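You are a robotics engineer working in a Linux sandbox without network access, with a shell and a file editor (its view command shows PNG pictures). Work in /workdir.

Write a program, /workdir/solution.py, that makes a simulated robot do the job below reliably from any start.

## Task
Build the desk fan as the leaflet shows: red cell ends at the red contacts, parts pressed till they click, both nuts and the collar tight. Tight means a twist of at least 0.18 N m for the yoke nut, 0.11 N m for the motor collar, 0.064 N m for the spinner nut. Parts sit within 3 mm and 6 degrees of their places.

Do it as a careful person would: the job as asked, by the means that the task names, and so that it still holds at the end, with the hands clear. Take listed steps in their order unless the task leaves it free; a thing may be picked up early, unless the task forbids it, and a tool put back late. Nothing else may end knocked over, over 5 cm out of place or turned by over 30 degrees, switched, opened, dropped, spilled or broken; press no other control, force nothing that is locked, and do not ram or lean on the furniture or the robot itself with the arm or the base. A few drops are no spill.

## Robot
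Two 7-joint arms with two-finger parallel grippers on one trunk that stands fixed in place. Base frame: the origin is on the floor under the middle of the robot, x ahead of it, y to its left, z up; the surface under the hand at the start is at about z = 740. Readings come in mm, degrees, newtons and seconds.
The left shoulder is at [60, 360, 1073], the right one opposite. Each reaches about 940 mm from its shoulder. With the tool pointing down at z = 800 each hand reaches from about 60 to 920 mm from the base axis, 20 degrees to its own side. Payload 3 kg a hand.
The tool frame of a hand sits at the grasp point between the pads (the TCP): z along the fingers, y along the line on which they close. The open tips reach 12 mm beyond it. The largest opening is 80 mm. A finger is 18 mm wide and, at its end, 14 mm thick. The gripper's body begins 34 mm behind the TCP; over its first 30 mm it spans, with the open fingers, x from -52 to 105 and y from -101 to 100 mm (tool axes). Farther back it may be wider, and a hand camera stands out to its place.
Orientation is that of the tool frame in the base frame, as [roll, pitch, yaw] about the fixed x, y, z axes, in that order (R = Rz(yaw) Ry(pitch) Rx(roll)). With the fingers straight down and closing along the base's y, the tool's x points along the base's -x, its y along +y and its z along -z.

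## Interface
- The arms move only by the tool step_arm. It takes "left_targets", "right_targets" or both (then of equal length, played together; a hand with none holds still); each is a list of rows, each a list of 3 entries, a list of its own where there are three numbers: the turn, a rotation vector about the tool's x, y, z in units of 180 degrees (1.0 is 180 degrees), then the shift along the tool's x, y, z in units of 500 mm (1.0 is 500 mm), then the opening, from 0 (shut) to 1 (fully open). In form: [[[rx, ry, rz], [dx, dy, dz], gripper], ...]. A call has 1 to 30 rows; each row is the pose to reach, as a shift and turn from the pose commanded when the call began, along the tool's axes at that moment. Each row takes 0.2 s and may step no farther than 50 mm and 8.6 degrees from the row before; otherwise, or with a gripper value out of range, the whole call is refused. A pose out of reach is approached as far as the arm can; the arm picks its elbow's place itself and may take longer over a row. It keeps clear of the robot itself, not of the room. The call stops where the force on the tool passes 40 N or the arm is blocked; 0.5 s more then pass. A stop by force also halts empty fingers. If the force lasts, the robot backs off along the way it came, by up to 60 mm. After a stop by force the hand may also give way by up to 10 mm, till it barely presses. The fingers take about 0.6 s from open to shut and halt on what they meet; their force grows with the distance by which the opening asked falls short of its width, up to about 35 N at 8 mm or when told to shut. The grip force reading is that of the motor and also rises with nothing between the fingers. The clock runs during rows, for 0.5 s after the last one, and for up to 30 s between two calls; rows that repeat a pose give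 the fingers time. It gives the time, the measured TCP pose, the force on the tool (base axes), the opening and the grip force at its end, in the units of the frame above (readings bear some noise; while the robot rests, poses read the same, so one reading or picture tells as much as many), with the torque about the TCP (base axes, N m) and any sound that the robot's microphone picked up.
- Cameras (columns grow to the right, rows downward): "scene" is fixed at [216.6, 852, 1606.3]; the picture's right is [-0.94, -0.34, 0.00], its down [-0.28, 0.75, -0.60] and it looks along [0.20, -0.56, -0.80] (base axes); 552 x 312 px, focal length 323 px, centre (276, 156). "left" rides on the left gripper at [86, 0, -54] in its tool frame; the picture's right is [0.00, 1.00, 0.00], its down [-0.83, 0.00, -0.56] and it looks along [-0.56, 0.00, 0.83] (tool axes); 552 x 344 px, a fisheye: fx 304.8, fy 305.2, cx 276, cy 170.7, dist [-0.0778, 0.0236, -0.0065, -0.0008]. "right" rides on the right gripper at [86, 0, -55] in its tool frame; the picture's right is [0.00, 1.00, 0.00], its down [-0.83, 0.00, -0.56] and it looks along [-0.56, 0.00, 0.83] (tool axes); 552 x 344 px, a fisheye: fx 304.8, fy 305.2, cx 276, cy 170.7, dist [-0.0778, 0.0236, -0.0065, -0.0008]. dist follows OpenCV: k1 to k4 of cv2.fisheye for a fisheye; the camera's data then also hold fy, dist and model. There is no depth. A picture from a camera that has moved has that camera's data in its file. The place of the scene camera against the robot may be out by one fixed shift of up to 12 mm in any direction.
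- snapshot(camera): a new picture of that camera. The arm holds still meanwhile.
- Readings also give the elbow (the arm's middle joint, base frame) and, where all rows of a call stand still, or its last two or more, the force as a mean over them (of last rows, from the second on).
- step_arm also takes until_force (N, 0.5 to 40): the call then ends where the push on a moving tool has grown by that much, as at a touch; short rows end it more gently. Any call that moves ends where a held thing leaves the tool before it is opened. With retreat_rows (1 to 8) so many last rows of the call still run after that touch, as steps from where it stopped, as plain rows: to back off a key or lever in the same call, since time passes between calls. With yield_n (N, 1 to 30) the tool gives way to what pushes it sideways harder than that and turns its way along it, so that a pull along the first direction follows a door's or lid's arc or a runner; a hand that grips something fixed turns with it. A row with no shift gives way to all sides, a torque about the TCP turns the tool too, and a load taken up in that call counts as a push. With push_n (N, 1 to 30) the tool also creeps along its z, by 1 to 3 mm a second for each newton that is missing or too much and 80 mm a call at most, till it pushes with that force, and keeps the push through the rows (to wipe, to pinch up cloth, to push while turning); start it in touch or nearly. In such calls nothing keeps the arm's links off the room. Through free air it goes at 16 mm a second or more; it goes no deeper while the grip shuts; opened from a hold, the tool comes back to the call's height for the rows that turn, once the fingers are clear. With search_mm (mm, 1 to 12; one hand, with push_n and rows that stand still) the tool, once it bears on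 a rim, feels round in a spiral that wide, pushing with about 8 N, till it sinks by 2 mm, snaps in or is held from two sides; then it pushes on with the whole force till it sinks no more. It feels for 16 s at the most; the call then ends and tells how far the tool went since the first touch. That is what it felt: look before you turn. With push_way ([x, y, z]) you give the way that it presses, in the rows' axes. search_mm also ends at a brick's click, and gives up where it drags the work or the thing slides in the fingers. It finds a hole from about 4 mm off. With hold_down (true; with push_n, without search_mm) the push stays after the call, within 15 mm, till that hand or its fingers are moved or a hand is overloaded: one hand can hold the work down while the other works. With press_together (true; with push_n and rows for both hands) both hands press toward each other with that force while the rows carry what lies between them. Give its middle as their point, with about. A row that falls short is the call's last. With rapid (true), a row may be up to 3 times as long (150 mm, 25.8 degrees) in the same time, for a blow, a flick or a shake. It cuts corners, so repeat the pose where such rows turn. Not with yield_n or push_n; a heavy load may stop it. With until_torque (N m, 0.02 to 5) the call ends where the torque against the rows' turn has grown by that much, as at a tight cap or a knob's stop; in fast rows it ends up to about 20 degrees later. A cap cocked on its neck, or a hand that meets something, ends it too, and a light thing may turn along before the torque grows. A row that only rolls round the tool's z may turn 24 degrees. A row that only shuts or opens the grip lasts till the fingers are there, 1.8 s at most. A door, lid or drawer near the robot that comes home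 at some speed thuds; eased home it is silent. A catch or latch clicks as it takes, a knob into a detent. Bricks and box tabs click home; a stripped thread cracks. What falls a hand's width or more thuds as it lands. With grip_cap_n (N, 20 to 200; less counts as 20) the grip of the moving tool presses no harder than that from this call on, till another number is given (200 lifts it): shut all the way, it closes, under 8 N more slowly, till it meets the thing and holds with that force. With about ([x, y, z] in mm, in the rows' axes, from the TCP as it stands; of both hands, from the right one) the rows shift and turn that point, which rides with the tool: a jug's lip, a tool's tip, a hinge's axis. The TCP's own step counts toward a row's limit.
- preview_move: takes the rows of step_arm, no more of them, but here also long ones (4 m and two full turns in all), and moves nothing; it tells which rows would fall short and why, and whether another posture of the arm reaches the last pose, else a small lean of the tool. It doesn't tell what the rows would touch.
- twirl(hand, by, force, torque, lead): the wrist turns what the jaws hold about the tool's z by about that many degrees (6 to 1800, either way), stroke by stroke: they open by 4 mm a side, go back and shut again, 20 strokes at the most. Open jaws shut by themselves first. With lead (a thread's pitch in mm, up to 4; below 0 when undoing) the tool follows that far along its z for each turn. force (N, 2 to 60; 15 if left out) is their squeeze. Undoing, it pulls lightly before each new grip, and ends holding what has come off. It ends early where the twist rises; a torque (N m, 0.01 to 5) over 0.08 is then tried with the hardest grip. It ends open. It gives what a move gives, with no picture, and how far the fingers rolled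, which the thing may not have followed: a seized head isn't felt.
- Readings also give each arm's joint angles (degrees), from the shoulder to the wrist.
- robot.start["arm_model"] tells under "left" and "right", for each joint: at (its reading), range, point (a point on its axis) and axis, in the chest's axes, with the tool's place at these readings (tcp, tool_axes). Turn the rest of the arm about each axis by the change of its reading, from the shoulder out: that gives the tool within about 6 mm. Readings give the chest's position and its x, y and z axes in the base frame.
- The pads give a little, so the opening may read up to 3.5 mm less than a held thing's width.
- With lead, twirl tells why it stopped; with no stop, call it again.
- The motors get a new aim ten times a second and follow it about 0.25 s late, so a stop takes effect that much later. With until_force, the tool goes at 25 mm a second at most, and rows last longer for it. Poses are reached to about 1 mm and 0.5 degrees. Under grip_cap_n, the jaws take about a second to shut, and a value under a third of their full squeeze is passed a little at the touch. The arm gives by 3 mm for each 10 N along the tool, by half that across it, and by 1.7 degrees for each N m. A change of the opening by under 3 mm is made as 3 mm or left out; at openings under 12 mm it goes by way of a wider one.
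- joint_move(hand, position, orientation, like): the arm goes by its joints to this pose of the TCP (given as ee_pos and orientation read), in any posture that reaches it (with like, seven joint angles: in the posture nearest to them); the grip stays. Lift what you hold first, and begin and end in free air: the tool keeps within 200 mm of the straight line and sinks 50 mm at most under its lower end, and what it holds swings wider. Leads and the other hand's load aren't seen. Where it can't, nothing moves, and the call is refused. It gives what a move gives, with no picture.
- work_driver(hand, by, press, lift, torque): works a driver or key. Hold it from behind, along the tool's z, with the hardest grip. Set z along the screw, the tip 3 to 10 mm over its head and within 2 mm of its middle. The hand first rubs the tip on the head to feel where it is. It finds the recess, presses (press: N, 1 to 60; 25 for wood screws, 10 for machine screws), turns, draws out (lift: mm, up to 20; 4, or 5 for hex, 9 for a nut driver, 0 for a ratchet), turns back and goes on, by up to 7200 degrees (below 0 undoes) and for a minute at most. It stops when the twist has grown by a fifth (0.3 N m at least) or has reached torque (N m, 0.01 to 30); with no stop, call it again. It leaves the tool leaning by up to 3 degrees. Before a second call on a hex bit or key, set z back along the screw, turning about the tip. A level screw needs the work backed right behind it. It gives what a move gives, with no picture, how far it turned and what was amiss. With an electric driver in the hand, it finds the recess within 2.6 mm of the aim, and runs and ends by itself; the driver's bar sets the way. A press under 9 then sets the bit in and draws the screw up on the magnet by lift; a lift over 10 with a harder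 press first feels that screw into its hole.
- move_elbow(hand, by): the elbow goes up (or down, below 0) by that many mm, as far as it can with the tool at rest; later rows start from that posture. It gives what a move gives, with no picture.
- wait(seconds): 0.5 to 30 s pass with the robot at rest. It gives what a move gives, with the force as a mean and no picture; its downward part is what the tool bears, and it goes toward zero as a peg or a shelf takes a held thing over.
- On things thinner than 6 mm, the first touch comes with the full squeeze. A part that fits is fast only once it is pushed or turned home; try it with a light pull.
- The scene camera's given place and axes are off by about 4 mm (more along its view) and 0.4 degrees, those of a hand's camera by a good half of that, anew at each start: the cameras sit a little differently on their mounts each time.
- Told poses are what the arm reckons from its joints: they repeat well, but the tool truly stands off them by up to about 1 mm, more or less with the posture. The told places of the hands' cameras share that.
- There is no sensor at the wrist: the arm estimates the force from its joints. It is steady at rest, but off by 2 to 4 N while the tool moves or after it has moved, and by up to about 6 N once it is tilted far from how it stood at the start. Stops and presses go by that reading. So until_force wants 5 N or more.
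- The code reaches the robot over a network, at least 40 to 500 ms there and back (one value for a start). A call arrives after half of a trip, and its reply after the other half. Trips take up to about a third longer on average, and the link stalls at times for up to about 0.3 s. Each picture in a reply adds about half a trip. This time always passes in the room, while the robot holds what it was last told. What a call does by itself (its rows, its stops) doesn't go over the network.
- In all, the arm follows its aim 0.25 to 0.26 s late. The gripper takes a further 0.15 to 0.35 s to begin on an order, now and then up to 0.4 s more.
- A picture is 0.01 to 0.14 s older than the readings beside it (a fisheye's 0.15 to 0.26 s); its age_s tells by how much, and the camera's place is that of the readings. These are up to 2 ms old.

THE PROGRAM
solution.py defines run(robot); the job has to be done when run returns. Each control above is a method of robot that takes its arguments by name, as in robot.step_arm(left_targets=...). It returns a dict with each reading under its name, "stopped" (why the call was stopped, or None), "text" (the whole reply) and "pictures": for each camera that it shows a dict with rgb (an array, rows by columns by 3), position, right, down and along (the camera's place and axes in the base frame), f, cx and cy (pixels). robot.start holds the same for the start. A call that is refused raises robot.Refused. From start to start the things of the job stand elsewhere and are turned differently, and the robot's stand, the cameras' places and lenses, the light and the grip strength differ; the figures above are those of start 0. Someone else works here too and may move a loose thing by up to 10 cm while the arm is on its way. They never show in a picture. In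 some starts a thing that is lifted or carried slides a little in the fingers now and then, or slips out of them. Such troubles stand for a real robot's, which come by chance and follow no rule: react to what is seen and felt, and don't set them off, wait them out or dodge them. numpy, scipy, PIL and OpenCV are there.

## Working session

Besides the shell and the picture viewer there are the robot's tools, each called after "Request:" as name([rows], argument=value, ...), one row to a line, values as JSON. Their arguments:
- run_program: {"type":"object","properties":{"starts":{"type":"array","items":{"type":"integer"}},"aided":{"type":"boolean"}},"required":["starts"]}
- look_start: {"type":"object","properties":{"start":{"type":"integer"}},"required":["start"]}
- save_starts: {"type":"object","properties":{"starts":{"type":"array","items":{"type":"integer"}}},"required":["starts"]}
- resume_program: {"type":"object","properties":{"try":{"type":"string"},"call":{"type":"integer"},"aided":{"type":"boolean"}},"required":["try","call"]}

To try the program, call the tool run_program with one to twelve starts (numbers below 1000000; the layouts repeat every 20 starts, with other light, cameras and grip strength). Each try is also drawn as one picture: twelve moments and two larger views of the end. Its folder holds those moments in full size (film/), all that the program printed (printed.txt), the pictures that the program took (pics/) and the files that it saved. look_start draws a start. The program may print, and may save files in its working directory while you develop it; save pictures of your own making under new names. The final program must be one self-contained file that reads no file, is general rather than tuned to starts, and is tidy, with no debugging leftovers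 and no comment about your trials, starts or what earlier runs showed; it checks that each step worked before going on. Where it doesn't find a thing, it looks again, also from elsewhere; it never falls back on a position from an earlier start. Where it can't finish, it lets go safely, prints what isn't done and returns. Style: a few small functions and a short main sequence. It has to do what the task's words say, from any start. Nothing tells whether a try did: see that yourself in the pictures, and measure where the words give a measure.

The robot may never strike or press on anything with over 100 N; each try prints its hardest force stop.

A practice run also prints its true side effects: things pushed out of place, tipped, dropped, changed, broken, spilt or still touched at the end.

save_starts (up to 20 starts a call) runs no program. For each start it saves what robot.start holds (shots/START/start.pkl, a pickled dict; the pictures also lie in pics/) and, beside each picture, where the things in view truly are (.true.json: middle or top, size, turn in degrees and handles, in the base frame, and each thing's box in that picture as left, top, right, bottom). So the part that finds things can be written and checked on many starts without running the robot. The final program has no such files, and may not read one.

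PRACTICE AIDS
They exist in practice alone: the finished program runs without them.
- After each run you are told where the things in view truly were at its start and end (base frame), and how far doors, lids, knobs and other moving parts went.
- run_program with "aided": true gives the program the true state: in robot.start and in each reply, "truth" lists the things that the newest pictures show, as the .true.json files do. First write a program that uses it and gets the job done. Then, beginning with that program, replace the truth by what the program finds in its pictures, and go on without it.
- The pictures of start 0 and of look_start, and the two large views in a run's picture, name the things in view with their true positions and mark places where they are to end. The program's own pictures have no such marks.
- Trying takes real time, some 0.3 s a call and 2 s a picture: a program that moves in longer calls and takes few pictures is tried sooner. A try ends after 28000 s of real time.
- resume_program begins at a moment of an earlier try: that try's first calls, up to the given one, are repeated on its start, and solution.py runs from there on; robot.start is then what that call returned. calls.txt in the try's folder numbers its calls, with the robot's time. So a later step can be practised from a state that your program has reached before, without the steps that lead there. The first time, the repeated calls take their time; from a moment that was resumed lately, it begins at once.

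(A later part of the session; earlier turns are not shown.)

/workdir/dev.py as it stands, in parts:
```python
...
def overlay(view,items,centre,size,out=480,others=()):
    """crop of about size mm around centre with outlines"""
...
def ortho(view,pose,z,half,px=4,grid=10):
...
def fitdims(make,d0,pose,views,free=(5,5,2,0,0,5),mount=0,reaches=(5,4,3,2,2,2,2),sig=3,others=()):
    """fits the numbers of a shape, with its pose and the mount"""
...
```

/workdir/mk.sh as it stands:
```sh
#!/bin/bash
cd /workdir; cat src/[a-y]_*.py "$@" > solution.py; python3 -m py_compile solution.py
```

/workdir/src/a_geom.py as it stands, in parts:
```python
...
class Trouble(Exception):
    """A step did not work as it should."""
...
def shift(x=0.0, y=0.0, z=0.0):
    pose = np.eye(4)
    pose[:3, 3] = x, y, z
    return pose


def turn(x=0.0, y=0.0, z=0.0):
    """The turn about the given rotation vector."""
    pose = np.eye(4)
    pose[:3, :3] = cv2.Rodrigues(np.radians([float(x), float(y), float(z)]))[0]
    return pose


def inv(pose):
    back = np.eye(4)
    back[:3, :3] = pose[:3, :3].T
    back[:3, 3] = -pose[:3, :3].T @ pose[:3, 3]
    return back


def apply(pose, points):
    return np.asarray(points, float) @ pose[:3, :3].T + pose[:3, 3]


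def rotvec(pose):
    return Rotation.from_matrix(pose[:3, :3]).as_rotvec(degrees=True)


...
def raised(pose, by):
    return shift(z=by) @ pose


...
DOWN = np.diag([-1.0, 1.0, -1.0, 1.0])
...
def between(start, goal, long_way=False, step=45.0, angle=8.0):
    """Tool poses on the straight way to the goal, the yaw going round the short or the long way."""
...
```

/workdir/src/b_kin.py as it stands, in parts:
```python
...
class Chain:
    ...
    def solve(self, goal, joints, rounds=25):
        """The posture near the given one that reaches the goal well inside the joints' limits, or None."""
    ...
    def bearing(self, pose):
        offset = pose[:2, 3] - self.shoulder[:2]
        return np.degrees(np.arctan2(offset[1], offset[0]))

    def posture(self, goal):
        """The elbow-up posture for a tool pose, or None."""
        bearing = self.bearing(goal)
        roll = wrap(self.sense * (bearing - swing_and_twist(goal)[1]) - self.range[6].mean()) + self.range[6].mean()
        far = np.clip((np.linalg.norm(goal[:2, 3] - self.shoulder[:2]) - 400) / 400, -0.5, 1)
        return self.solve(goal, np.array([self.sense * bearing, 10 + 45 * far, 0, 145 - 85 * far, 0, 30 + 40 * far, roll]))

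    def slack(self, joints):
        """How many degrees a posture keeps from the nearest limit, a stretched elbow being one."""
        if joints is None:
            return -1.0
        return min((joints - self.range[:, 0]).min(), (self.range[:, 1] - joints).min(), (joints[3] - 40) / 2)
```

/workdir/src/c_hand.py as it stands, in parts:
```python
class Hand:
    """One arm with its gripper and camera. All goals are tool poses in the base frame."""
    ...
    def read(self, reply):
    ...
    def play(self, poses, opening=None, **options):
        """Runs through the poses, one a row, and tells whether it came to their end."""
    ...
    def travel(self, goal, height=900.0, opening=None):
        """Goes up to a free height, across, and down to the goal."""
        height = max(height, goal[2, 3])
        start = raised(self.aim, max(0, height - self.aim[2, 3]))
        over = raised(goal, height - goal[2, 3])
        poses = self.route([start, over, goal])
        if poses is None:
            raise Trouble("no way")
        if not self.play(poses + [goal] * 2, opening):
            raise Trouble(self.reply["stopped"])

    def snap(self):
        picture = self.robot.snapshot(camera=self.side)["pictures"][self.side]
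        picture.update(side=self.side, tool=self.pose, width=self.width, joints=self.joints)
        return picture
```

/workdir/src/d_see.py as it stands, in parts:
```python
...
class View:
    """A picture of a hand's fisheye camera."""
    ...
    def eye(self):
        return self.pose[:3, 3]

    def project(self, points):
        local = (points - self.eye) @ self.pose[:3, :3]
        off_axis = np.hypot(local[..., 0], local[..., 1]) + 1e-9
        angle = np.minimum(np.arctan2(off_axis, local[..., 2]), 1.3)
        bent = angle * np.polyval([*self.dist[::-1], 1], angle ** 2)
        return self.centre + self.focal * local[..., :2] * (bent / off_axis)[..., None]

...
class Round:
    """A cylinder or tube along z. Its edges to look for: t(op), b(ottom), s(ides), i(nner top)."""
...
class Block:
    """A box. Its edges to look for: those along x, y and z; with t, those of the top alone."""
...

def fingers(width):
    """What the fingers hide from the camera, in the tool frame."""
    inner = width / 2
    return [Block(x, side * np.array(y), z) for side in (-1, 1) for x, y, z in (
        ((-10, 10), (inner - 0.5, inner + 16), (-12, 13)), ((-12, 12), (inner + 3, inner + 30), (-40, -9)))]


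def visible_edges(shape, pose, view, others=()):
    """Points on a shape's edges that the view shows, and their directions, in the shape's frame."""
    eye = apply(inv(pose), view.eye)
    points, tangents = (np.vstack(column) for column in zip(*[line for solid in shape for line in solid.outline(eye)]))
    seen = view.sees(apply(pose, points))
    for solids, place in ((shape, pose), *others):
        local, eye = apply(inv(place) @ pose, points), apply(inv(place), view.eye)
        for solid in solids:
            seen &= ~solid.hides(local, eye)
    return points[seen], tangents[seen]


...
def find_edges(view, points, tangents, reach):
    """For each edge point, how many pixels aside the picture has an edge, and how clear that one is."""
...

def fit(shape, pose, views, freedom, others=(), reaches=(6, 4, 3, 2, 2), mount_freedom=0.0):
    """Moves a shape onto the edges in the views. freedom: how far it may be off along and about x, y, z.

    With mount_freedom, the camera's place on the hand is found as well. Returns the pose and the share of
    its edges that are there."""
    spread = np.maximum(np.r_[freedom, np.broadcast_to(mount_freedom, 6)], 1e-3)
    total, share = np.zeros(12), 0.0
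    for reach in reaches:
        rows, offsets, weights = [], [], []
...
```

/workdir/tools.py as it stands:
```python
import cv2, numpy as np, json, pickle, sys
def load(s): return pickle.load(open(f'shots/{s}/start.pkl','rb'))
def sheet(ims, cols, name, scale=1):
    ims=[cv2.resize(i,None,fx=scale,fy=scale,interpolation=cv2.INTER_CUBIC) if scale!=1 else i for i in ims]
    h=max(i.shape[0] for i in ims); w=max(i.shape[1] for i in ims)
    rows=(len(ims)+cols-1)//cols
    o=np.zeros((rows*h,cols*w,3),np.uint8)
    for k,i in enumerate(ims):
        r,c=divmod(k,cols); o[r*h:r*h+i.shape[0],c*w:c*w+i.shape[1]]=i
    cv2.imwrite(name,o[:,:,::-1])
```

View /workdir/v/a.png

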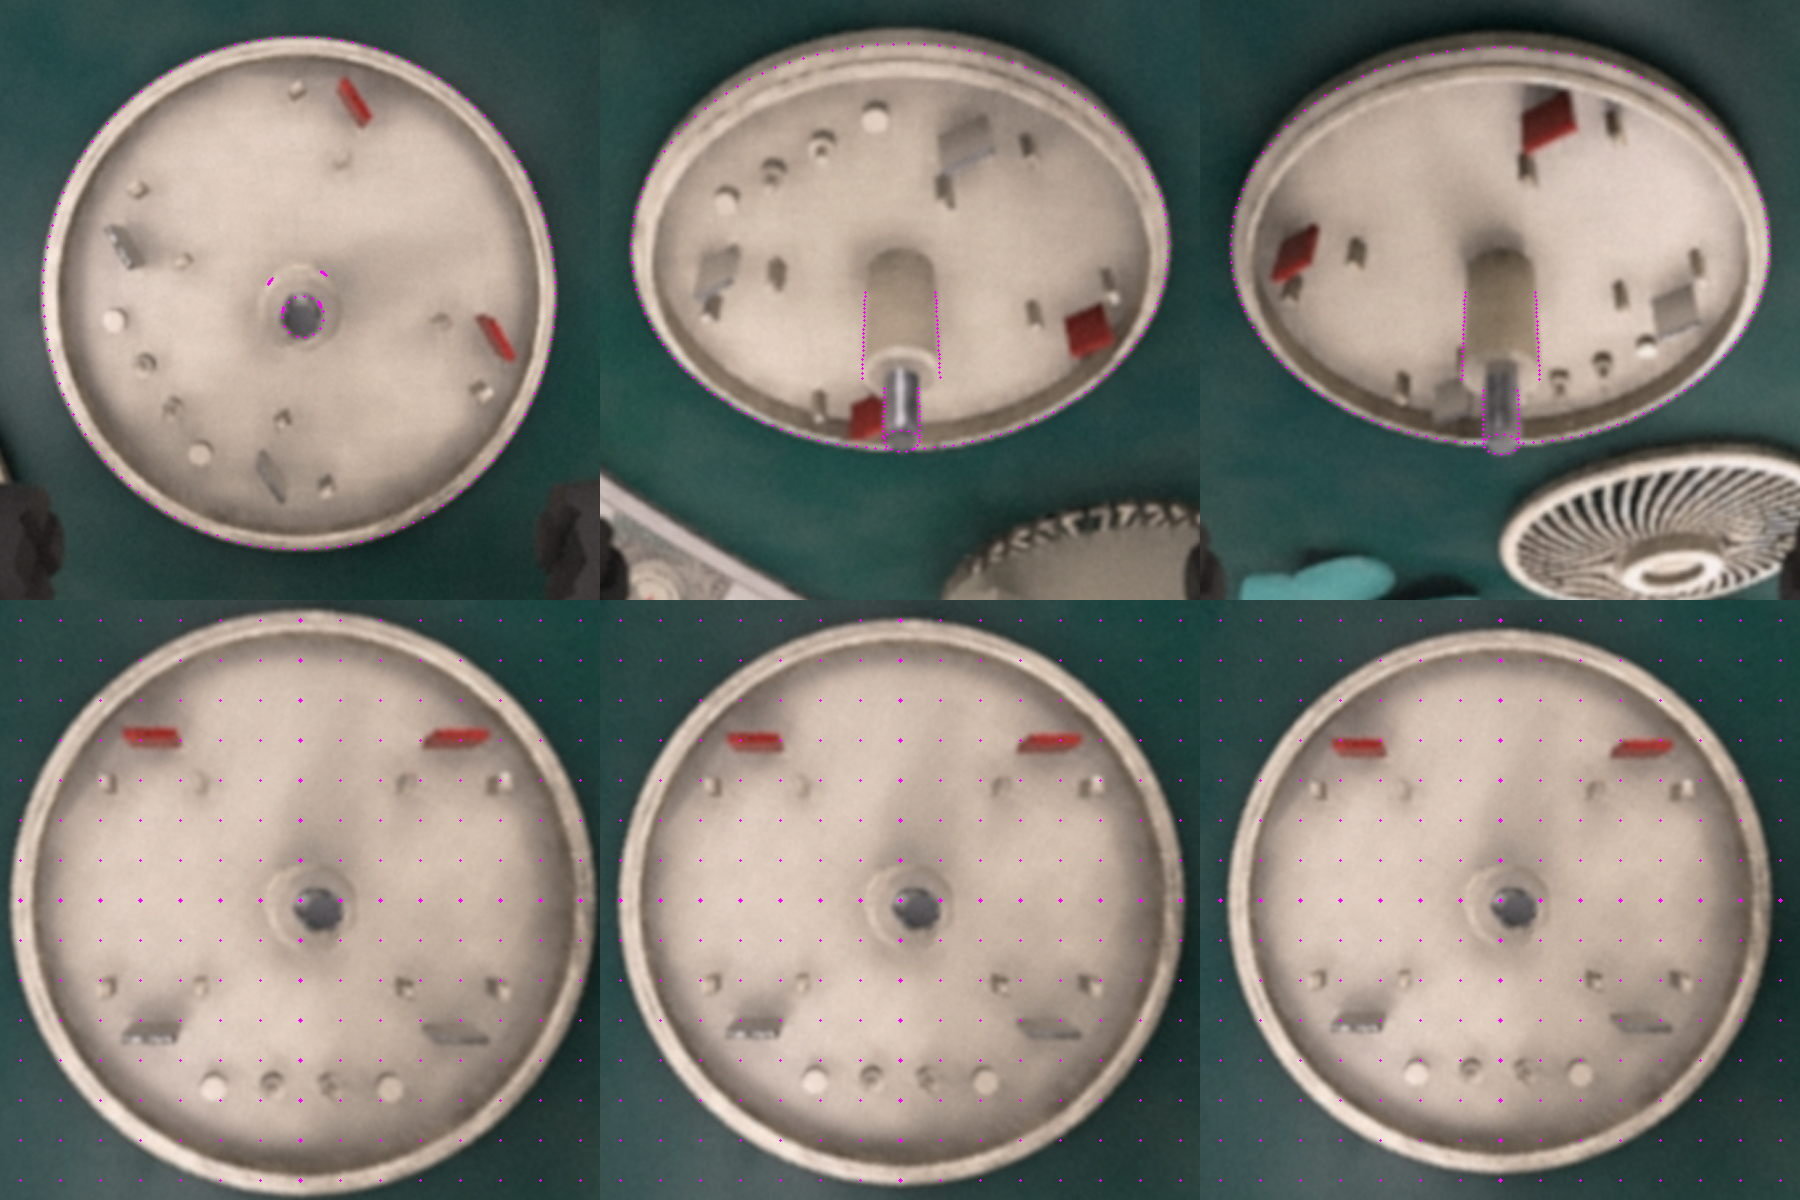

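```bash
cd /workdir; cat > m1.py <<'E'
from dev import *
pics=pickle.load(open('parts3.pkl','rb'))
V=[View(p,np.eye(4)) for p in pics['foot']]
P=shift(504,164,740)@turn(z=8)
def mk(r,h,r2,b2,h2,zf,pr,ph,sr,cx,cw,ry,gy,ct,ch,bx,by,br,bh,px,pgr):
    S=[Round(r,0,h,'tb',bore=b2),Round(r2,h,h2,'i',bore=b2),Round(64,0,zf,''),Round(pr,zf,ph,'tbs'),Round(sr,ph,58,'s')]
    for s in(-1,1):
        S+=[Block((s*cx-cw,s*cx+cw),(ry-ct,ry+ct),(zf,ch)),Block((s*cx-cw,s*cx+cw),(gy-ct,gy+ct),(zf,ch)),Round(br,zf,bh,'t',at=(s*bx,by)),Round(pgr,zf,bh,'tb',at=(s*px,by))]
    return S
d=[68,9,65,63,13,4,8.9,40,3.9,35,6,38,-30.5,.7,18,20.5,-43,2.7,8,7,2.5]
d,P=fitdims(mk,d,P,V,free=(5,5,1,0,0,3),mount=[3,3,3,.4,.4,.4],reaches=(8,6,4,3,2,2,2,2,2),sig=1)
d,P=fitdims(mk,d,P,V,free=(5,5,1,0,0,3),mount=[3,3,3,.4,.4,.4],reaches=(2,2,2,2),sig=1)
ME=inv(V[0].told)@V[0].pose;print(ME[:3,3],rotvec(ME));pickle.dump(ME,open('me_left3.pkl','wb'))
for v in V: print(fit(mk(*d),P,[v],(3,3,3,0,0,3))[0][:3,3]-P[:3,3])
sheet([overlay(v,[(mk(*d),P)],P[:3,3]+[0,0,15],150,700) for v in (V[4],V[8])],2,'v/a.png')
E
python3 m1.py
```

```text
dims [ 68.29  11.34  65.    62.47  14.24   5.22   8.9   37.56   3.9   35.05   5.91  38.31 -30.21   1.07  18.03  19.99 -44.02   2.32   5.38   7.02   3.01] pose [503.57 164.47 740.19] 7.84 med 0.294 share 0.83 mount [-0.72 -1.6   1.58 -0.12  0.06  0.23]
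dims [ 68.27  11.31  65.    62.45  14.19   5.21   8.89  37.42   3.9   35.04   5.9   38.3  -30.19   1.08  17.93  20.09 -44.02   2.49   5.33   7.03   3.04] pose [503.57 164.47 740.24] 7.83 med 0.292 share 0.83 mount [-0.01 -0.04  0.06 -0.01  0.    0.01]
[-0.72 -1.64  1.63] [-0.13  0.06  0.24]
[-0.09 -0.17  0.12]
[-0.04 -0.01 -0.07]
[ 0.16 -0.01 -0.35]
[-0.1   0.07  0.  ]
[-0.18  0.08 -0.03]
[-0.22 -0.05 -0.1 ]
[ 0.25 -0.17 -0.07]
[0.06 0.1  0.02]
[ 0.03 -0.3  -0.35]
[0.2  0.05 0.32]
[0.01 0.16 0.36]
```

View /workdir/v/a.png

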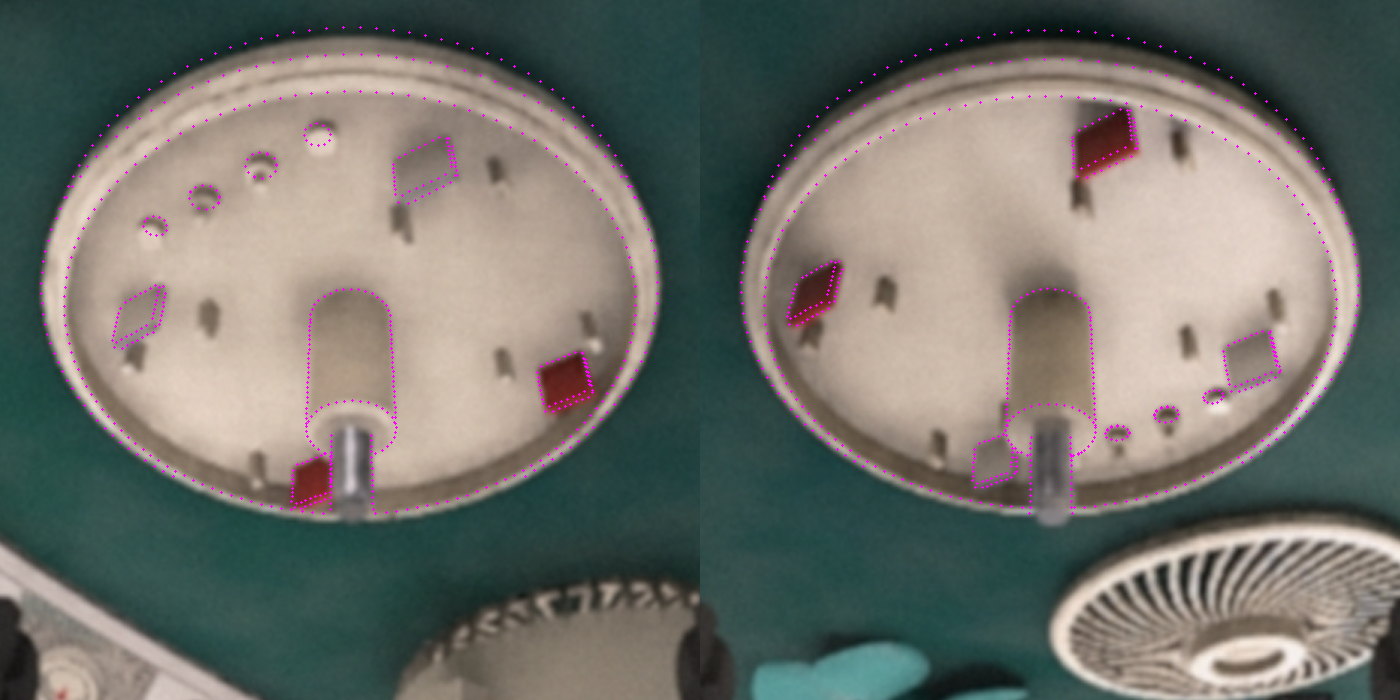

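```bash
cd /workdir; cat > m2.py <<'E'
from dev import *
ME=pickle.load(open('me_left3.pkl','rb'))
pics=pickle.load(open('runs/006_start3/cal.pkl','rb'))
ims=[]
for p in (pics[13],pics[11],pics[1]):
    r=p['rep'];T=shift(*r['ee_pos']);T[:3,:3]=Rotation.from_euler('xyz',r['orientation'],degrees=True).as_matrix()
    p.update(tool=T,width=r['gripper_width']);v=View(p,ME)
    F=np.eye(4);F[:3,:3]=np.array([[0,1,0],[0,0,1],[1,0,0]]).T
    print(p['width'])
    ims.append(ortho(v,T@shift(0,p['width']/2+5,-5)@F,9,25,12,5))
sheet(ims,3,'v/a.png')
E
python3 m2.py
```

```text
0.0
40.0
80.1
```

View /workdir/v/a.png

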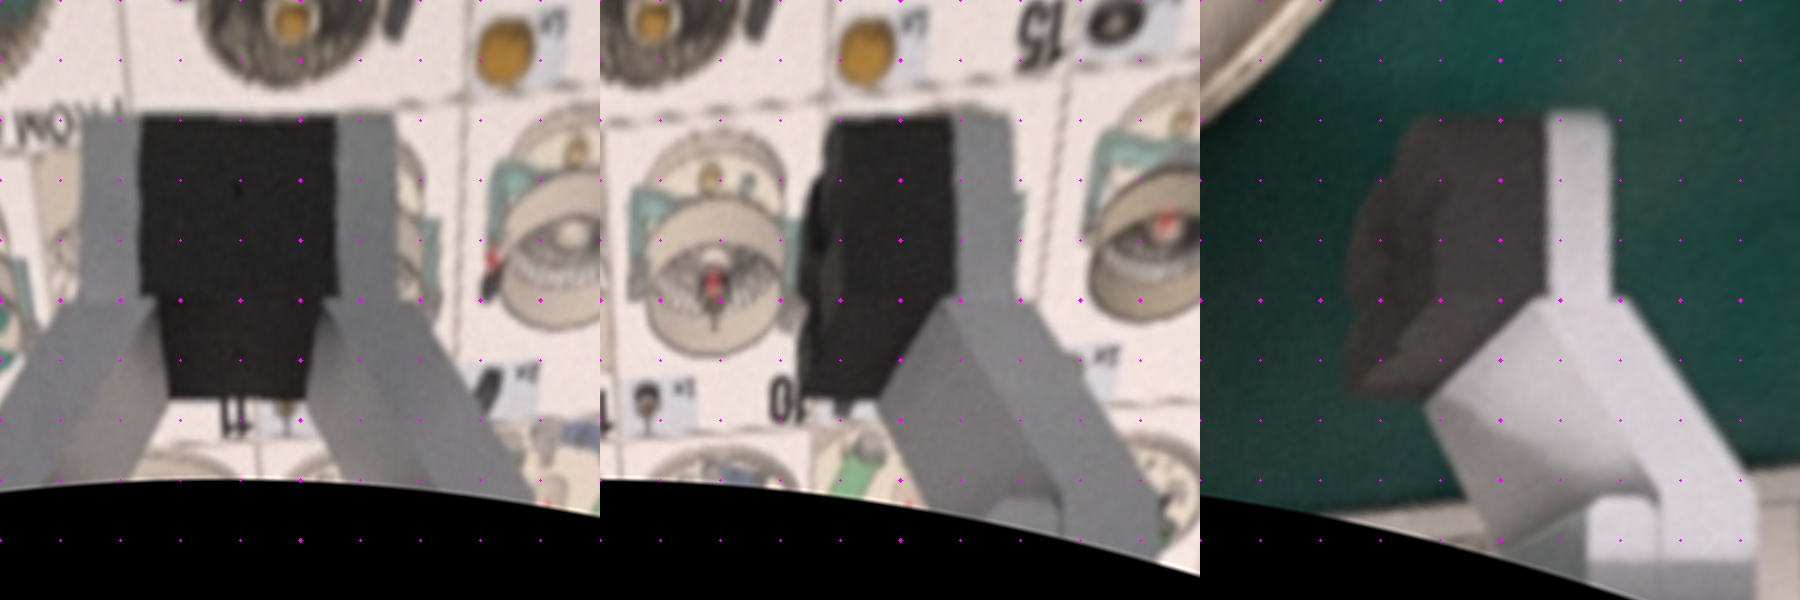

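```bash
cd /workdir; python3 - <<'E'
s=open('src/d_see.py').read()
s=s[:s.index('def fit(shape')]
s=s.replace('''def visible_edges(''','''def finger_edges(width):
    """The clear edges on the camera's side of the fingers, in the tool frame."""
    lines = [((y, -3.5), (y, FINGER[2] - 1.6)) for y in FINGER[:2]] + [((FINGER[0] + 1.2, FINGER[2]), (FINGER[1] - 1.2, FINGER[2]))]
    points, tangents = [], []
    for side in (-1, 1):
        for line in lines:
            a, b = (np.array([8.75, side * (width / 2 + y), z]) for y, z in line)
            points.append(np.linspace(a, b, 16))
            tangents.append(np.tile((b - a) / np.linalg.norm(b - a), (16, 1)))
    return np.vstack(points), np.vstack(tangents)


def visible_edges(''')
s=s.replace('def fingers(width)','FINGER = [8.2, 13.2, 10.6]\n\n\ndef fingers(width)')
s+='''def edge_equations(view, pose, points, tangents, reach):
    """A row for each edge point: its pixels' change with the shape's six motions and the camera's six,
    then the change that the picture asks for, then its weight."""
    points = apply(pose, points)
    offset, clear, normal = find_edges(view, points, tangents @ pose[:3, :3].T, reach)
    pull = np.stack([((view.project(points + e) - view.project(points - e)) * normal).sum(1) for e in np.eye(3) / 2], 1)
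    axes = view.pose[:3, :3]
    return np.c_[pull, np.radians(np.cross(points - pose[:3, 3], pull)),
                 -pull @ axes, -np.radians(np.cross(points - view.eye, pull)) @ axes, offset, clear]


def fit(shape, pose, views, freedom, others=(), reaches=(6, 4, 3, 2, 2), mount_freedom=0.0):
    """Moves a shape onto the edges in the views. freedom: how far it may be off along and about x, y, z.

    With mount_freedom, the camera's place on the hand is found as well. Returns the pose and the share of
    its edges that are there."""
    spread = np.maximum(np.r_[freedom, np.broadcast_to(mount_freedom, 6)], 1e-3)
    total, share = np.zeros(12), 0.0
    for reach in reaches:
        table = []
        for view in views:
            points, tangents = visible_edges(shape, pose, view, others)
            if len(points):
                table.append(edge_equations(view, pose, points, tangents, reach))
            if np.any(mount_freedom):
                table.append(edge_equations(view, view.tool, *finger_edges(view.width), reach) * (np.arange(14) >= 6))
        if not table:
            return pose, 0.0
        table = np.vstack(table)
        rows, offsets, weights, step = table[:, :12], table[:, 12], table[:, 13], np.zeros(12)
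        for scale in (reach, reach / 2, reach / 4, reach / 4):
            trust = weights / (1 + ((offsets - rows @ step) / scale) ** 2) ** 2
            step = np.linalg.solve(rows.T @ (rows * trust[:, None]) + np.diag(spread ** -2.0),
                                   rows.T @ (trust * offsets) - total / spread ** 2)
        total += step
        share = np.mean((np.abs(offsets - rows @ step) < 1.0) * np.minimum(1, 3 * weights))
        pose = shift(*(pose[:3, 3] + step[:3])) @ turn(*step[3:6]) @ shift(*-pose[:3, 3]) @ pose
        for view in views if np.any(mount_freedom) else ():
            view.pose = view.pose @ shift(*step[6:9]) @ turn(*step[9:])
    return pose, share

'''
open('src/d_see.py','w').write(s)
E
cat > m1.py <<'E'
from dev import *
pics=pickle.load(open('parts3.pkl','rb'))
for p in pics['foot'][::2]+pics['rotor'][:3]:
    M=inv(p['tool'])@View(p,np.eye(4)).told;print(M[:3,3],M[:3,2]*57.3,M[:3,0]*57.3)
ME=pickle.load(open('me_left3.pkl','rb'))
V=[View(p,ME) for p in pics['foot']]
P=shift(503.6,164.5,740.2)@turn(z=7.8)
def mk(r,h0,h,r2,b2,h2,zf,pr,ph,sr,cx,cw,ry,gy,ch,bx,by,br,bh,px,pgr):
    S=[Round(r,h0,h,'tb',bore=b2),Round(r2,h,h2,'i',bore=b2),Round(64,0,zf,''),Round(pr,zf,ph,'tbs'),Round(sr,ph,58,'s')]
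    for s in(-1,1):
        S+=[Block((s*cx-cw,s*cx+cw),(ry-.7,ry+.7),(zf,ch)),Block((s*cx-cw,s*cx+cw),(gy-.7,gy+.7),(zf,ch)),Round(br,zf,bh,'t',at=(s*bx,by)),Round(pgr,zf,bh,'b',at=(s*px,by))]
    return S
d=[68,3,11,65,62.5,14,5,8.9,37.5,3.9,35,6,38.3,-30.2,18,20,-44,2.7,8,7,2.8]
d,P=fitdims(mk,d,P,V,free=(5,5,1,0,0,3),mount=[3,3,3,.4,.4,.4],reaches=(3,2,2,2,2,2),sig=1)
ME=inv(V[0].told)@V[0].pose;print(ME[:3,3],rotvec(ME))
cal=pickle.load(open('runs/006_start3/cal.pkl','rb'))
def fing(ME,cal,M0):
  W=[]
  for p in cal:
    T=View(dict(p,tool=0,width=0),np.eye(4)).told@inv(M0);p.update(tool=T,width=p['rep']['gripper_width']);W.append(View(p,ME))
  x=np.zeros(6);import dev
  for it in range(6):
    R=[];O=[]
    for v in W:
        Pn,Tn=finger_edges(v.width);e=edge_equations(v,v.tool@shift(*x[:3]),Pn,Tn,3 if it>1 else 5)
        pull=e[:,:3]@v.tool[:3,:3];k=np.arange(96)//16%3;sd=np.sign(Pn[:,1])
        R.append(np.c_[pull[:,:2],(k==0)*sd*pull[:,1],(k==1)*sd*pull[:,1],pull[:,2]]*e[:,13:]);O.append(e[:,12]*e[:,13])
    R=np.vstack(R);O=np.concatenate(O);w=1/(1+(O/(2 if it<2 else .5))**2);st=np.linalg.lstsq(R*w[:,None],O*w,rcond=None)[0]
    x[:2]+=st[:2];FINGER[0]+=st[2];FINGER[1]+=st[3];FINGER[2]+=st[4]
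  print('finger shift',x[:2],np.array(FINGER),np.median(abs(O)))
M0=inv(V[0].tool)@V[0].told
fing(ME,cal[:14],M0)
E
python3 m1.py
```

```text
[ 85.53  -0.33 -54.22] [-32.14   0.    47.44] [-0.01 57.3  -0.01]
[ 85.81  -0.1  -54.37] [-32.13   0.13  47.45] [ 0.05 57.3  -0.12]
[ 85.93   0.27 -54.41] [-32.17   0.11  47.42] [ 0.   57.3  -0.13]
[ 85.29  -0.1  -54.4 ] [-32.18  -0.04  47.41] [ 0.01 57.3   0.05]
[ 85.44   0.28 -54.05] [-32.22  -0.13  47.38] [-0.01 57.3   0.15]
[ 85.54   0.21 -54.51] [-32.31  -0.02  47.32] [-0.01 57.3   0.02]
[ 86.    -0.16 -55.17] [-32.17   0.11  47.42] [ 0.06 57.3  -0.09]
[ 85.27  -0.44 -55.23] [-32.11   0.    47.46] [ 0.04 57.3   0.02]
[ 85.67  -0.31 -55.  ] [-32.19   0.08  47.4 ] [-0.  57.3 -0.1]
dims [ 68.23   3.82  10.86  65.    62.42  13.75   4.42   8.85  36.91   3.89  35.04   6.07  38.29 -30.18  18.58  21.06 -44.15   2.69   8.71   7.06   2.93] pose [503.57 164.46 740.75] 7.82 med 0.306 share 0.86 mount [-0.06 -0.01  0.04 -0.01  0.02  0.  ]
[-0.79 -1.66  1.67] [-0.14  0.08  0.24]
finger shift [ 2.34 -0.38] [ 8.09 13.    8.61] 0.21562421321868896
```

```bash
cd /workdir
cat > t1.py <<'E'
import pickle
CAM=np.array([86,0,-54.5]);ALONG=np.array([-.5626,0,.8267])
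def run(robot):
    L,R=Hand(robot,'left'),Hand(robot,'right')
    np.set_printoptions(precision=2,suppress=True,linewidth=200)
    pics={};TR={}
    def note(rep):
        for t in rep.get('truth',[]): TR[t['name'],tuple(t['centre'])]=t
    note(robot.start)
    def snap(A,k):
        rep=robot.snapshot(camera=A.side);note(rep);p=rep['pictures'][A.side];p.update(side=A.side,tool=A.pose,width=A.width,joints=A.joints,aim=A.aim);pics.setdefault(k,[]).append(p)
    def view(A,k,Tg,yaw,t,d):
        G=turn(z=yaw+A.chain.bearing(shift(*Tg)))@turn(y=t)@DOWN
        G=shift(*(Tg-G[:3,:3]@(ALONG*d+CAM)))@G
        q=A.chain.posture(G)
        if q is None or A.chain.slack(q)<1: return
        try: A.travel(G,900)
        except Trouble as e: print(k,yaw,t,e);return
        snap(A,k)
    for A,ys in ((R,(-50,-330)),(L,(200,560))):
        for y in ys:
            for x in (400,650):
                try: A.travel(shift(x,y,1020)@turn(y=20)@DOWN);snap(A,'survey')
                except Trouble as e: print('survey',A.side,x,y,e)
        if A is R: R.travel(shift(350,-420,1050)@DOWN)
    at=lambda n:np.array([t['centre'] for t in TR.values() if t['name']==n][-1])
    F=at('desk fan foot')-[0,0,10]
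    for yaw,t,dd in [(80,10,200),(80,-10,200),(0,0,170),(0,30,170),(0,15,270),(-90,10,170),(-90,-10,200),(-170,10,190)]: view(L,'foot',F,yaw,t,dd)
    if robot.start['left_ee_pos'][1]>380:
        view(L,'noise',F,0,0,170);g=L.aim
        for k in range(10):
            L.play([g@shift(k*.7,0,0)]*3);snap(L,'noise')
    for n,d in (('foot cover',190),('green cell',160),('steel weight',170)):
        for yaw,t in [(70,0),(0,15),(-90,0)]: view(L,n,at(n),yaw,t,d)
    for yaw in (0,-90):
        G=shift(*at('foot cover')[:2],810)@turn(z=yaw)@DOWN
        L.travel(shift(450,300,950)@turn(z=yaw)@DOWN)
        L.play(between(L.aim,raised(G,80))+between(raised(G,80),G));print('near',G[:2,3],L.pose[:3,3]-G[:3,3],L.joints,L.chain.posture(G),L.reply['stopped'])
    L.travel(shift(400,450,1050)@DOWN)
    for n,d in (('fan guard',180),('fan motor',150),('control board',140)):
        for yaw,t in [(-80,0),(0,20),(80,0),(170,0)]:
            try: view(R,n,at(n),yaw,t,d)
            except IndexError: pass
    pickle.dump((pics,list(TR.values())),open('data.pkl','wb'))
E
./mk.sh t1.py
```

```text
(no output)
```

Request:
run_program(starts=[10,11,6,17], aided=true)

```text
start 10: the program crashed; ended at 68 s after 37 calls; force stops 0; side effects: none; picture: runs/010_start10/film.png
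truly, at the start (base frame, mm): desk fan foot middle [461.0, 177.0, 769.0], turned -106.0 degrees; steel weight middle [281.0, 523.0, 750.0], turned -80.0 degrees; teal yoke middle [462.0, 635.0, 789.0], turned 158.0 degrees; teal rotor middle [288.0, -4.0, 752.0], turned 95.0 degrees; green cell middle [293.0, 268.0, 754.0], turned -87.0 degrees; green cell middle [295.0, 224.0, 754.0], turned -87.0 degrees; control board middle [301.0, 136.0, 746.0], turned -73.0 degrees; foot cover middle [297.0, 393.0, 755.0], turned -106.0 degrees; teal button middle [599.0, 275.0, 745.0], turned -53.0 degrees; speed knob middle [587.0, 182.0, 746.0], turned 61.0 degrees; yoke nut middle [307.0, -114.0, 749.0], turned -52.0 degrees; fan drum middle [517.0, 390.0, 774.0], turned 173.0 degrees; pivot cap middle [509.0, -319.0, 747.0], turned -46.0 degrees; pivot cap middle [676.0, -60.0, 747.0], turned 56.0 degrees; fan motor middle [394.0, -205.0, 756.0], turned 139.0 degrees; motor collar middle [493.0, -174.0, 750.0], turned -88.0 degrees
truly, at the end (base frame, mm): desk fan foot middle [461.0, 177.0, 769.0], turned -106.0 degrees; steel weight middle [281.0, 523.0, 750.0], turned -80.0 degrees; teal yoke middle [462.0, 635.0, 789.0], turned 158.0 degrees; teal rotor middle [288.0, -4.0, 752.0], turned 95.0 degrees; green cell middle [293.0, 268.0, 754.0], turned -87.0 degrees; green cell middle [295.0, 224.0, 754.0], turned -87.0 degrees; control board middle [301.0, 136.0, 746.0], turned -73.0 degrees; foot cover middle [297.0, 393.0, 755.0], turned -106.0 degrees; teal button middle [599.0, 275.0, 745.0], turned -53.0 degrees; speed knob middle [587.0, 182.0, 746.0], turned 61.0 degrees; yoke nut middle [307.0, -114.0, 749.0], turned -52.0 degrees; fan drum middle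 [517.0, 390.0, 774.0], turned 173.0 degrees; pivot cap middle [509.0, -319.0, 747.0], turned -46.0 degrees; pivot cap middle [676.0, -60.0, 747.0], turned 56.0 degrees; fan motor middle [394.0, -205.0, 756.0], turned 139.0 degrees; motor collar middle [493.0, -174.0, 750.0], turned -88.0 degrees
steel weight 0 15 no way
near [297. 393.] [17.2 -8.9 85.9] [-62.4 -98.7  83.8 173.7  84.5  99.7 -56.1] None None
Traceback (most recent call last):
  File "solution.py", line 461, in run
    L.travel(shift(450,300,950)@turn(z=yaw)@DOWN)
    ~~~~~~~~^^^^^^^^^^^^^^^^^^^^^^^^^^^^^^^^^^^^^
  File "solution.py", line 204, in travel
    raise Trouble("no way")
<run_path>.Trouble: no way

start 11: the program crashed; ended at 87 s after 44 calls; force stops 0; side effects: none; picture: runs/010_start11/film.png
truly, at the start (base frame, mm): desk fan foot middle [416.0, 151.0, 769.0], turned -77.0 degrees; steel weight middle [529.0, 469.0, 750.0], turned 80.0 degrees; teal yoke middle [372.0, 568.0, 789.0], turned 47.0 degrees; teal rotor middle [334.0, -28.0, 752.0], turned -94.0 degrees; green cell middle [251.0, 169.0, 754.0], turned -93.0 degrees; green cell middle [249.0, 125.0, 754.0], turned -93.0 degrees; control board middle [237.0, 29.0, 746.0], turned 74.0 degrees; foot cover middle [309.0, 366.0, 755.0], turned -10.0 degrees; teal button middle [529.0, 105.0, 745.0], turned 78.0 degrees; speed knob middle [346.0, -251.0, 746.0], turned -38.0 degrees; yoke nut middle [359.0, -192.0, 749.0], turned 151.0 degrees; fan drum middle [494.0, 338.0, 774.0], turned -93.0 degrees; pivot cap middle [236.0, -53.0, 747.0], turned 43.0 degrees; pivot cap middle [500.0, -365.0, 747.0], turned 177.0 degrees; fan motor middle [261.0, -342.0, 756.0], turned -153.0 degrees; motor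 collar middle [503.0, -202.0, 750.0], turned -93.0 degrees
truly, at the end (base frame, mm): desk fan foot middle [416.0, 151.0, 769.0], turned -77.0 degrees; steel weight middle [529.0, 469.0, 750.0], turned 80.0 degrees; teal yoke middle [372.0, 568.0, 789.0], turned 47.0 degrees; teal rotor middle [334.0, -28.0, 752.0], turned -94.0 degrees; green cell middle [251.0, 169.0, 754.0], turned -93.0 degrees; green cell middle [249.0, 125.0, 754.0], turned -93.0 degrees; control board middle [237.0, 29.0, 746.0], turned 74.0 degrees; foot cover middle [309.0, 366.0, 755.0], turned -10.0 degrees; teal button middle [529.0, 105.0, 745.0], turned 78.0 degrees; speed knob middle [346.0, -251.0, 746.0], turned -38.0 degrees; yoke nut middle [359.0, -192.0, 749.0], turned 151.0 degrees; fan drum middle [494.0, 338.0, 774.0], turned -93.0 degrees; pivot cap middle [236.0, -53.0, 747.0], turned 43.0 degrees; pivot cap middle [500.0, -365.0, 747.0], turned 177.0 degrees; fan motor middle [261.0, -342.0, 756.0], turned -153.0 degrees; motor collar middle [503.0, -202.0, 750.0], turned -93.0 degrees
green cell 0 15 no way
near [309. 366.] [ 8.4 -3.  82.9] [-57.4 -98.9  84.9 173.7  85.7  99.3 -51.2] None None
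Traceback (most recent call last):
  File "solution.py", line 461, in run
    L.travel(shift(450,300,950)@turn(z=yaw)@DOWN)
    ~~~~~~~~^^^^^^^^^^^^^^^^^^^^^^^^^^^^^^^^^^^^^
  File "solution.py", line 204, in travel
    raise Trouble("no way")
<run_path>.Trouble: no way

start 6: the program crashed; ended at 114 s after 70 calls; force stops 0; side effects: none; picture: runs/010_start6/film.png
truly, at the start (base frame, mm): desk fan foot middle [507.0, 186.0, 769.0], turned 4.0 degrees; steel weight middle [534.0, 633.0, 750.0], turned 33.0 degrees; teal yoke middle [318.0, 576.0, 789.0], turned 136.0 degrees; teal rotor middle [351.0, -26.0, 752.0], turned -86.0 degrees; green cell middle [340.0, 213.0, 754.0], turned -51.0 degrees; green cell middle [367.0, 178.0, 754.0], turned -51.0 degrees; control board middle [270.0, -148.0, 746.0], turned 121.0 degrees; foot cover middle [293.0, 345.0, 755.0], turned -86.0 degrees; teal button middle [321.0, 123.0, 745.0], turned -60.0 degrees; speed knob middle [244.0, 171.0, 746.0], turned 63.0 degrees; yoke nut middle [335.0, -178.0, 749.0], turned -169.0 degrees; fan drum middle [506.0, 375.0, 774.0], turned 16.0 degrees; pivot cap middle [578.0, 6.0, 747.0], turned -148.0 degrees; pivot cap middle [443.0, -334.0, 747.0], turned 85.0 degrees; fan motor middle [500.0, -74.0, 756.0], turned -175.0 degrees; motor collar middle [488.0, -225.0, 750.0], turned 63.0 degrees
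truly, at the end (base frame, mm): desk fan foot middle [507.0, 186.0, 769.0], turned 4.0 degrees; steel weight middle [534.0, 633.0, 750.0], turned 33.0 degrees; teal yoke middle [318.0, 576.0, 789.0], turned 136.0 degrees; teal rotor middle [351.0, -26.0, 752.0], turned -86.0 degrees; green cell middle [340.0, 213.0, 754.0], turned -51.0 degrees; green cell middle [367.0, 178.0, 754.0], turned -51.0 degrees; control board middle [270.0, -148.0, 746.0], turned 121.0 degrees; foot cover middle [293.0, 345.0, 755.0], turned -86.0 degrees; teal button middle [321.0, 123.0, 745.0], turned -60.0 degrees; speed knob middle [244.0, 171.0, 746.0], turned 63.0 degrees; yoke nut middle [335.0, -178.0, 749.0], turned -169.0 degrees; fan drum middle [506.0, 375.0, 774.0], turned 16.0 degrees; pivot cap middle [578.0, 6.0, 747.0], turned -148.0 degrees; pivot cap middle [443.0, -334.0, 747.0], turned 85.0 degrees; fan motor middle [500.0, -74.0, 756.0], turned -175.0 degrees; motor collar middle [488.0, -225.0, 750.0], turned 63.0 degrees
near [293. 345.] [25.  -6.7 88.9] [-50.4 -84.2  79.2 173.7  78.6  85.4 -44. ] None None
Traceback (most recent call last):
  File "solution.py", line 461, in run
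    L.travel(shift(450,300,950)@turn(z=yaw)@DOWN)
    ~~~~~~~~^^^^^^^^^^^^^^^^^^^^^^^^^^^^^^^^^^^^^
  File "solution.py", line 204, in travel
    raise Trouble("no way")
<run_path>.Trouble: no way

start 17: the program crashed; ended at 81 s after 42 calls; force stops 1, the hardest at 59 N; side effects: none; picture: runs/010_start17/film.png
truly, at the start (base frame, mm): desk fan foot middle [548.0, 63.0, 769.0], turned 144.0 degrees; steel weight middle [322.0, 467.0, 750.0], turned 8.0 degrees; teal yoke middle [550.0, 497.0, 789.0], turned 42.0 degrees; teal rotor middle [340.0, -118.0, 752.0], turned -163.0 degrees; green cell middle [300.0, 163.0, 754.0], turned -86.0 degrees; green cell middle [303.0, 119.0, 754.0], turned -86.0 degrees; control board middle [390.0, 134.0, 746.0], turned -120.0 degrees; foot cover middle [356.0, 311.0, 755.0], turned -98.0 degrees; teal button middle [422.0, 56.0, 745.0], turned 144.0 degrees; speed knob middle [657.0, -84.0, 746.0], turned -127.0 degrees; yoke nut middle [572.0, -271.0, 749.0], turned 58.0 degrees; fan drum middle [567.0, 284.0, 774.0], turned -95.0 degrees; pivot cap middle [517.0, -390.0, 747.0], turned 79.0 degrees; pivot cap middle [708.0, -191.0, 747.0], turned -143.0 degrees; fan motor middle [393.0, -248.0, 756.0], turned 165.0 degrees; motor collar middle [481.0, -282.0, 750.0], turned -74.0 degrees
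truly, at the end (base frame, mm): desk fan foot middle [548.0, 63.0, 769.0], turned 144.0 degrees; steel weight middle [322.0, 467.0, 750.0], turned 8.0 degrees; teal yoke middle [550.0, 497.0, 789.0], turned 42.0 degrees; teal rotor middle [340.0, -118.0, 752.0], turned -163.0 degrees; green cell middle [300.0, 163.0, 754.0], turned -86.0 degrees; green cell middle [303.0, 119.0, 754.0], turned -86.0 degrees; control board middle [390.0, 134.0, 746.0], turned -120.0 degrees; foot cover middle [356.0, 311.0, 755.0], turned -98.0 degrees; teal button middle [422.0, 56.0, 745.0], turned 144.0 degrees; speed knob middle [657.0, -84.0, 746.0], turned -127.0 degrees; yoke nut middle [572.0, -271.0, 749.0], turned 58.0 degrees; fan drum middle [567.0, 284.0, 774.0], turned -95.0 degrees; pivot cap middle [517.0, -390.0, 747.0], turned 79.0 degrees; pivot cap middle [708.0, -191.0, 747.0], turned -143.0 degrees; fan motor middle [393.0, -248.0, 756.0], turned 165.0 degrees; motor collar middle [481.0, -282.0, 750.0], turned -74.0 degrees
survey right 650 -50 stopped in row 6 (left hand): the force on the tool passed its limit at 59 N (the readings are from after the stop) (hand on the other arm); the commanded pose is now the measured one
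steel weight 0 15 no way
near [356. 311.] [-15.7  -8.6  10.4] [-24.9  -5.3  42.3 173.5  19.4  13.8   2.7] None None
Traceback (most recent call last):
  File "solution.py", line 461, in run
    L.travel(shift(450,300,950)@turn(z=yaw)@DOWN)
    ~~~~~~~~^^^^^^^^^^^^^^^^^^^^^^^^^^^^^^^^^^^^^
  File "solution.py", line 204, in travel
    raise Trouble("no way")
<run_path>.Trouble: no way
```

```bash
cd /workdir; ls runs
```

```text
002_start3
003_start3
004_start3
005_start3
006_start3
007_start3
008_start3
009_start3
010_start10
010_start11
010_start17
010_start6
```

```bash
cd /workdir
python3 - <<'E'
s=open('src/c_hand.py').read()
s=s.replace('''        if poses is None:
            raise Trouble("no way")
''','''        if poses is None or self.twisted():
            self.swing(raised(goal, max(height, 980) - goal[2, 3]))
            poses = between(self.aim, goal)
''')
s=s.replace('''    def snap(self):''','''    def twisted(self):
        return abs(self.joints[2]) > 55

    def swing(self, goal):
        """Goes by the joints, high over the table, into the elbow-up posture at the goal."""
        joints = self.chain.posture(goal)
        if joints is None:
            raise Trouble("a pose is out of reach")
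        self.play(between(self.aim, raised(self.aim, max(0, 980 - self.aim[2, 3]))))
        angles = Rotation.from_matrix(goal[:3, :3]).as_euler("xyz", degrees=True)
        self.read(self.robot.joint_move(hand=self.side, position=goal[:3, 3].tolist(), orientation=angles.tolist(), like=joints.tolist()))
        self.aim = goal

    def park(self):
        self.travel(shift(400, -self.chain.sense * 540, 1100) @ DOWN)

    def snap(self):''')
open('src/c_hand.py','w').write(s)
s=open('t1.py').read()
a=s.index("    for yaw in (0,-90):");b=s.index("    L.travel(shift(400,450,1050)")
s=s[:a]+s[b:]
s=s.replace("L.travel(shift(400,450,1050)@DOWN)","L.park()").replace("R.travel(shift(350,-420,1050)@DOWN)","R.park()").replace("    for A,ys in","    L.park()\n    for A,ys in")
s=s.replace("[(70,0),(0,15),(-90,0)]","[(70,0),(0,15),(0,32),(-90,15),(-170,0)]")
s=s.replace("    pickle.dump(","""    if robot.start['left_ee_pos'][1]>380:
        R.travel(shift(480,-130,900)@turn(z=90)@turn(y=-45)@DOWN)
        for yaw in (0,-90,-180):
            L.travel(shift(480,120,880 if yaw==-90 else 870)@turn(z=yaw)@DOWN,870);snap(R,'hand');pics['hand'][-1]['L']=L.pose
    pickle.dump(""")
open('t1.py','w').write(s)
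E
./mk.sh t1.py; python3 - <<'E'
from dev import *
class Rb: start=load(3)
h=Hand(Rb,'left')
for tilt in (0,15,30,45,-20,-35):
  o=[]
  for z in (760,800,860,920,1000):
    ok=[r for r in range(150,950,10) if h.chain.slack(h.chain.posture(shift(60+r,360,z)@turn(y=tilt)@DOWN))>=4];o.append((z,ok[0],ok[-1]))
  print(tilt,o)
E
```

```text
0 [(760, 300, 780), (800, 320, 790), (860, 330, 790), (920, 320, 790), (1000, 290, 780)]
15 [(760, 250, 730), (800, 270, 730), (860, 270, 730), (920, 260, 730), (1000, 220, 720)]
30 [(760, 200, 670), (800, 210, 670), (860, 210, 680), (920, 200, 670), (1000, 160, 660)]
45 [(760, 150, 610), (800, 150, 620), (860, 160, 620), (920, 150, 620), (1000, 150, 610)]
-20 [(760, 400, 840), (800, 370, 850), (860, 390, 850), (920, 390, 860), (1000, 380, 850)]
-35 [(760, 590, 870), (800, 560, 880), (860, 490, 890), (920, 430, 890), (1000, 430, 890)]
```

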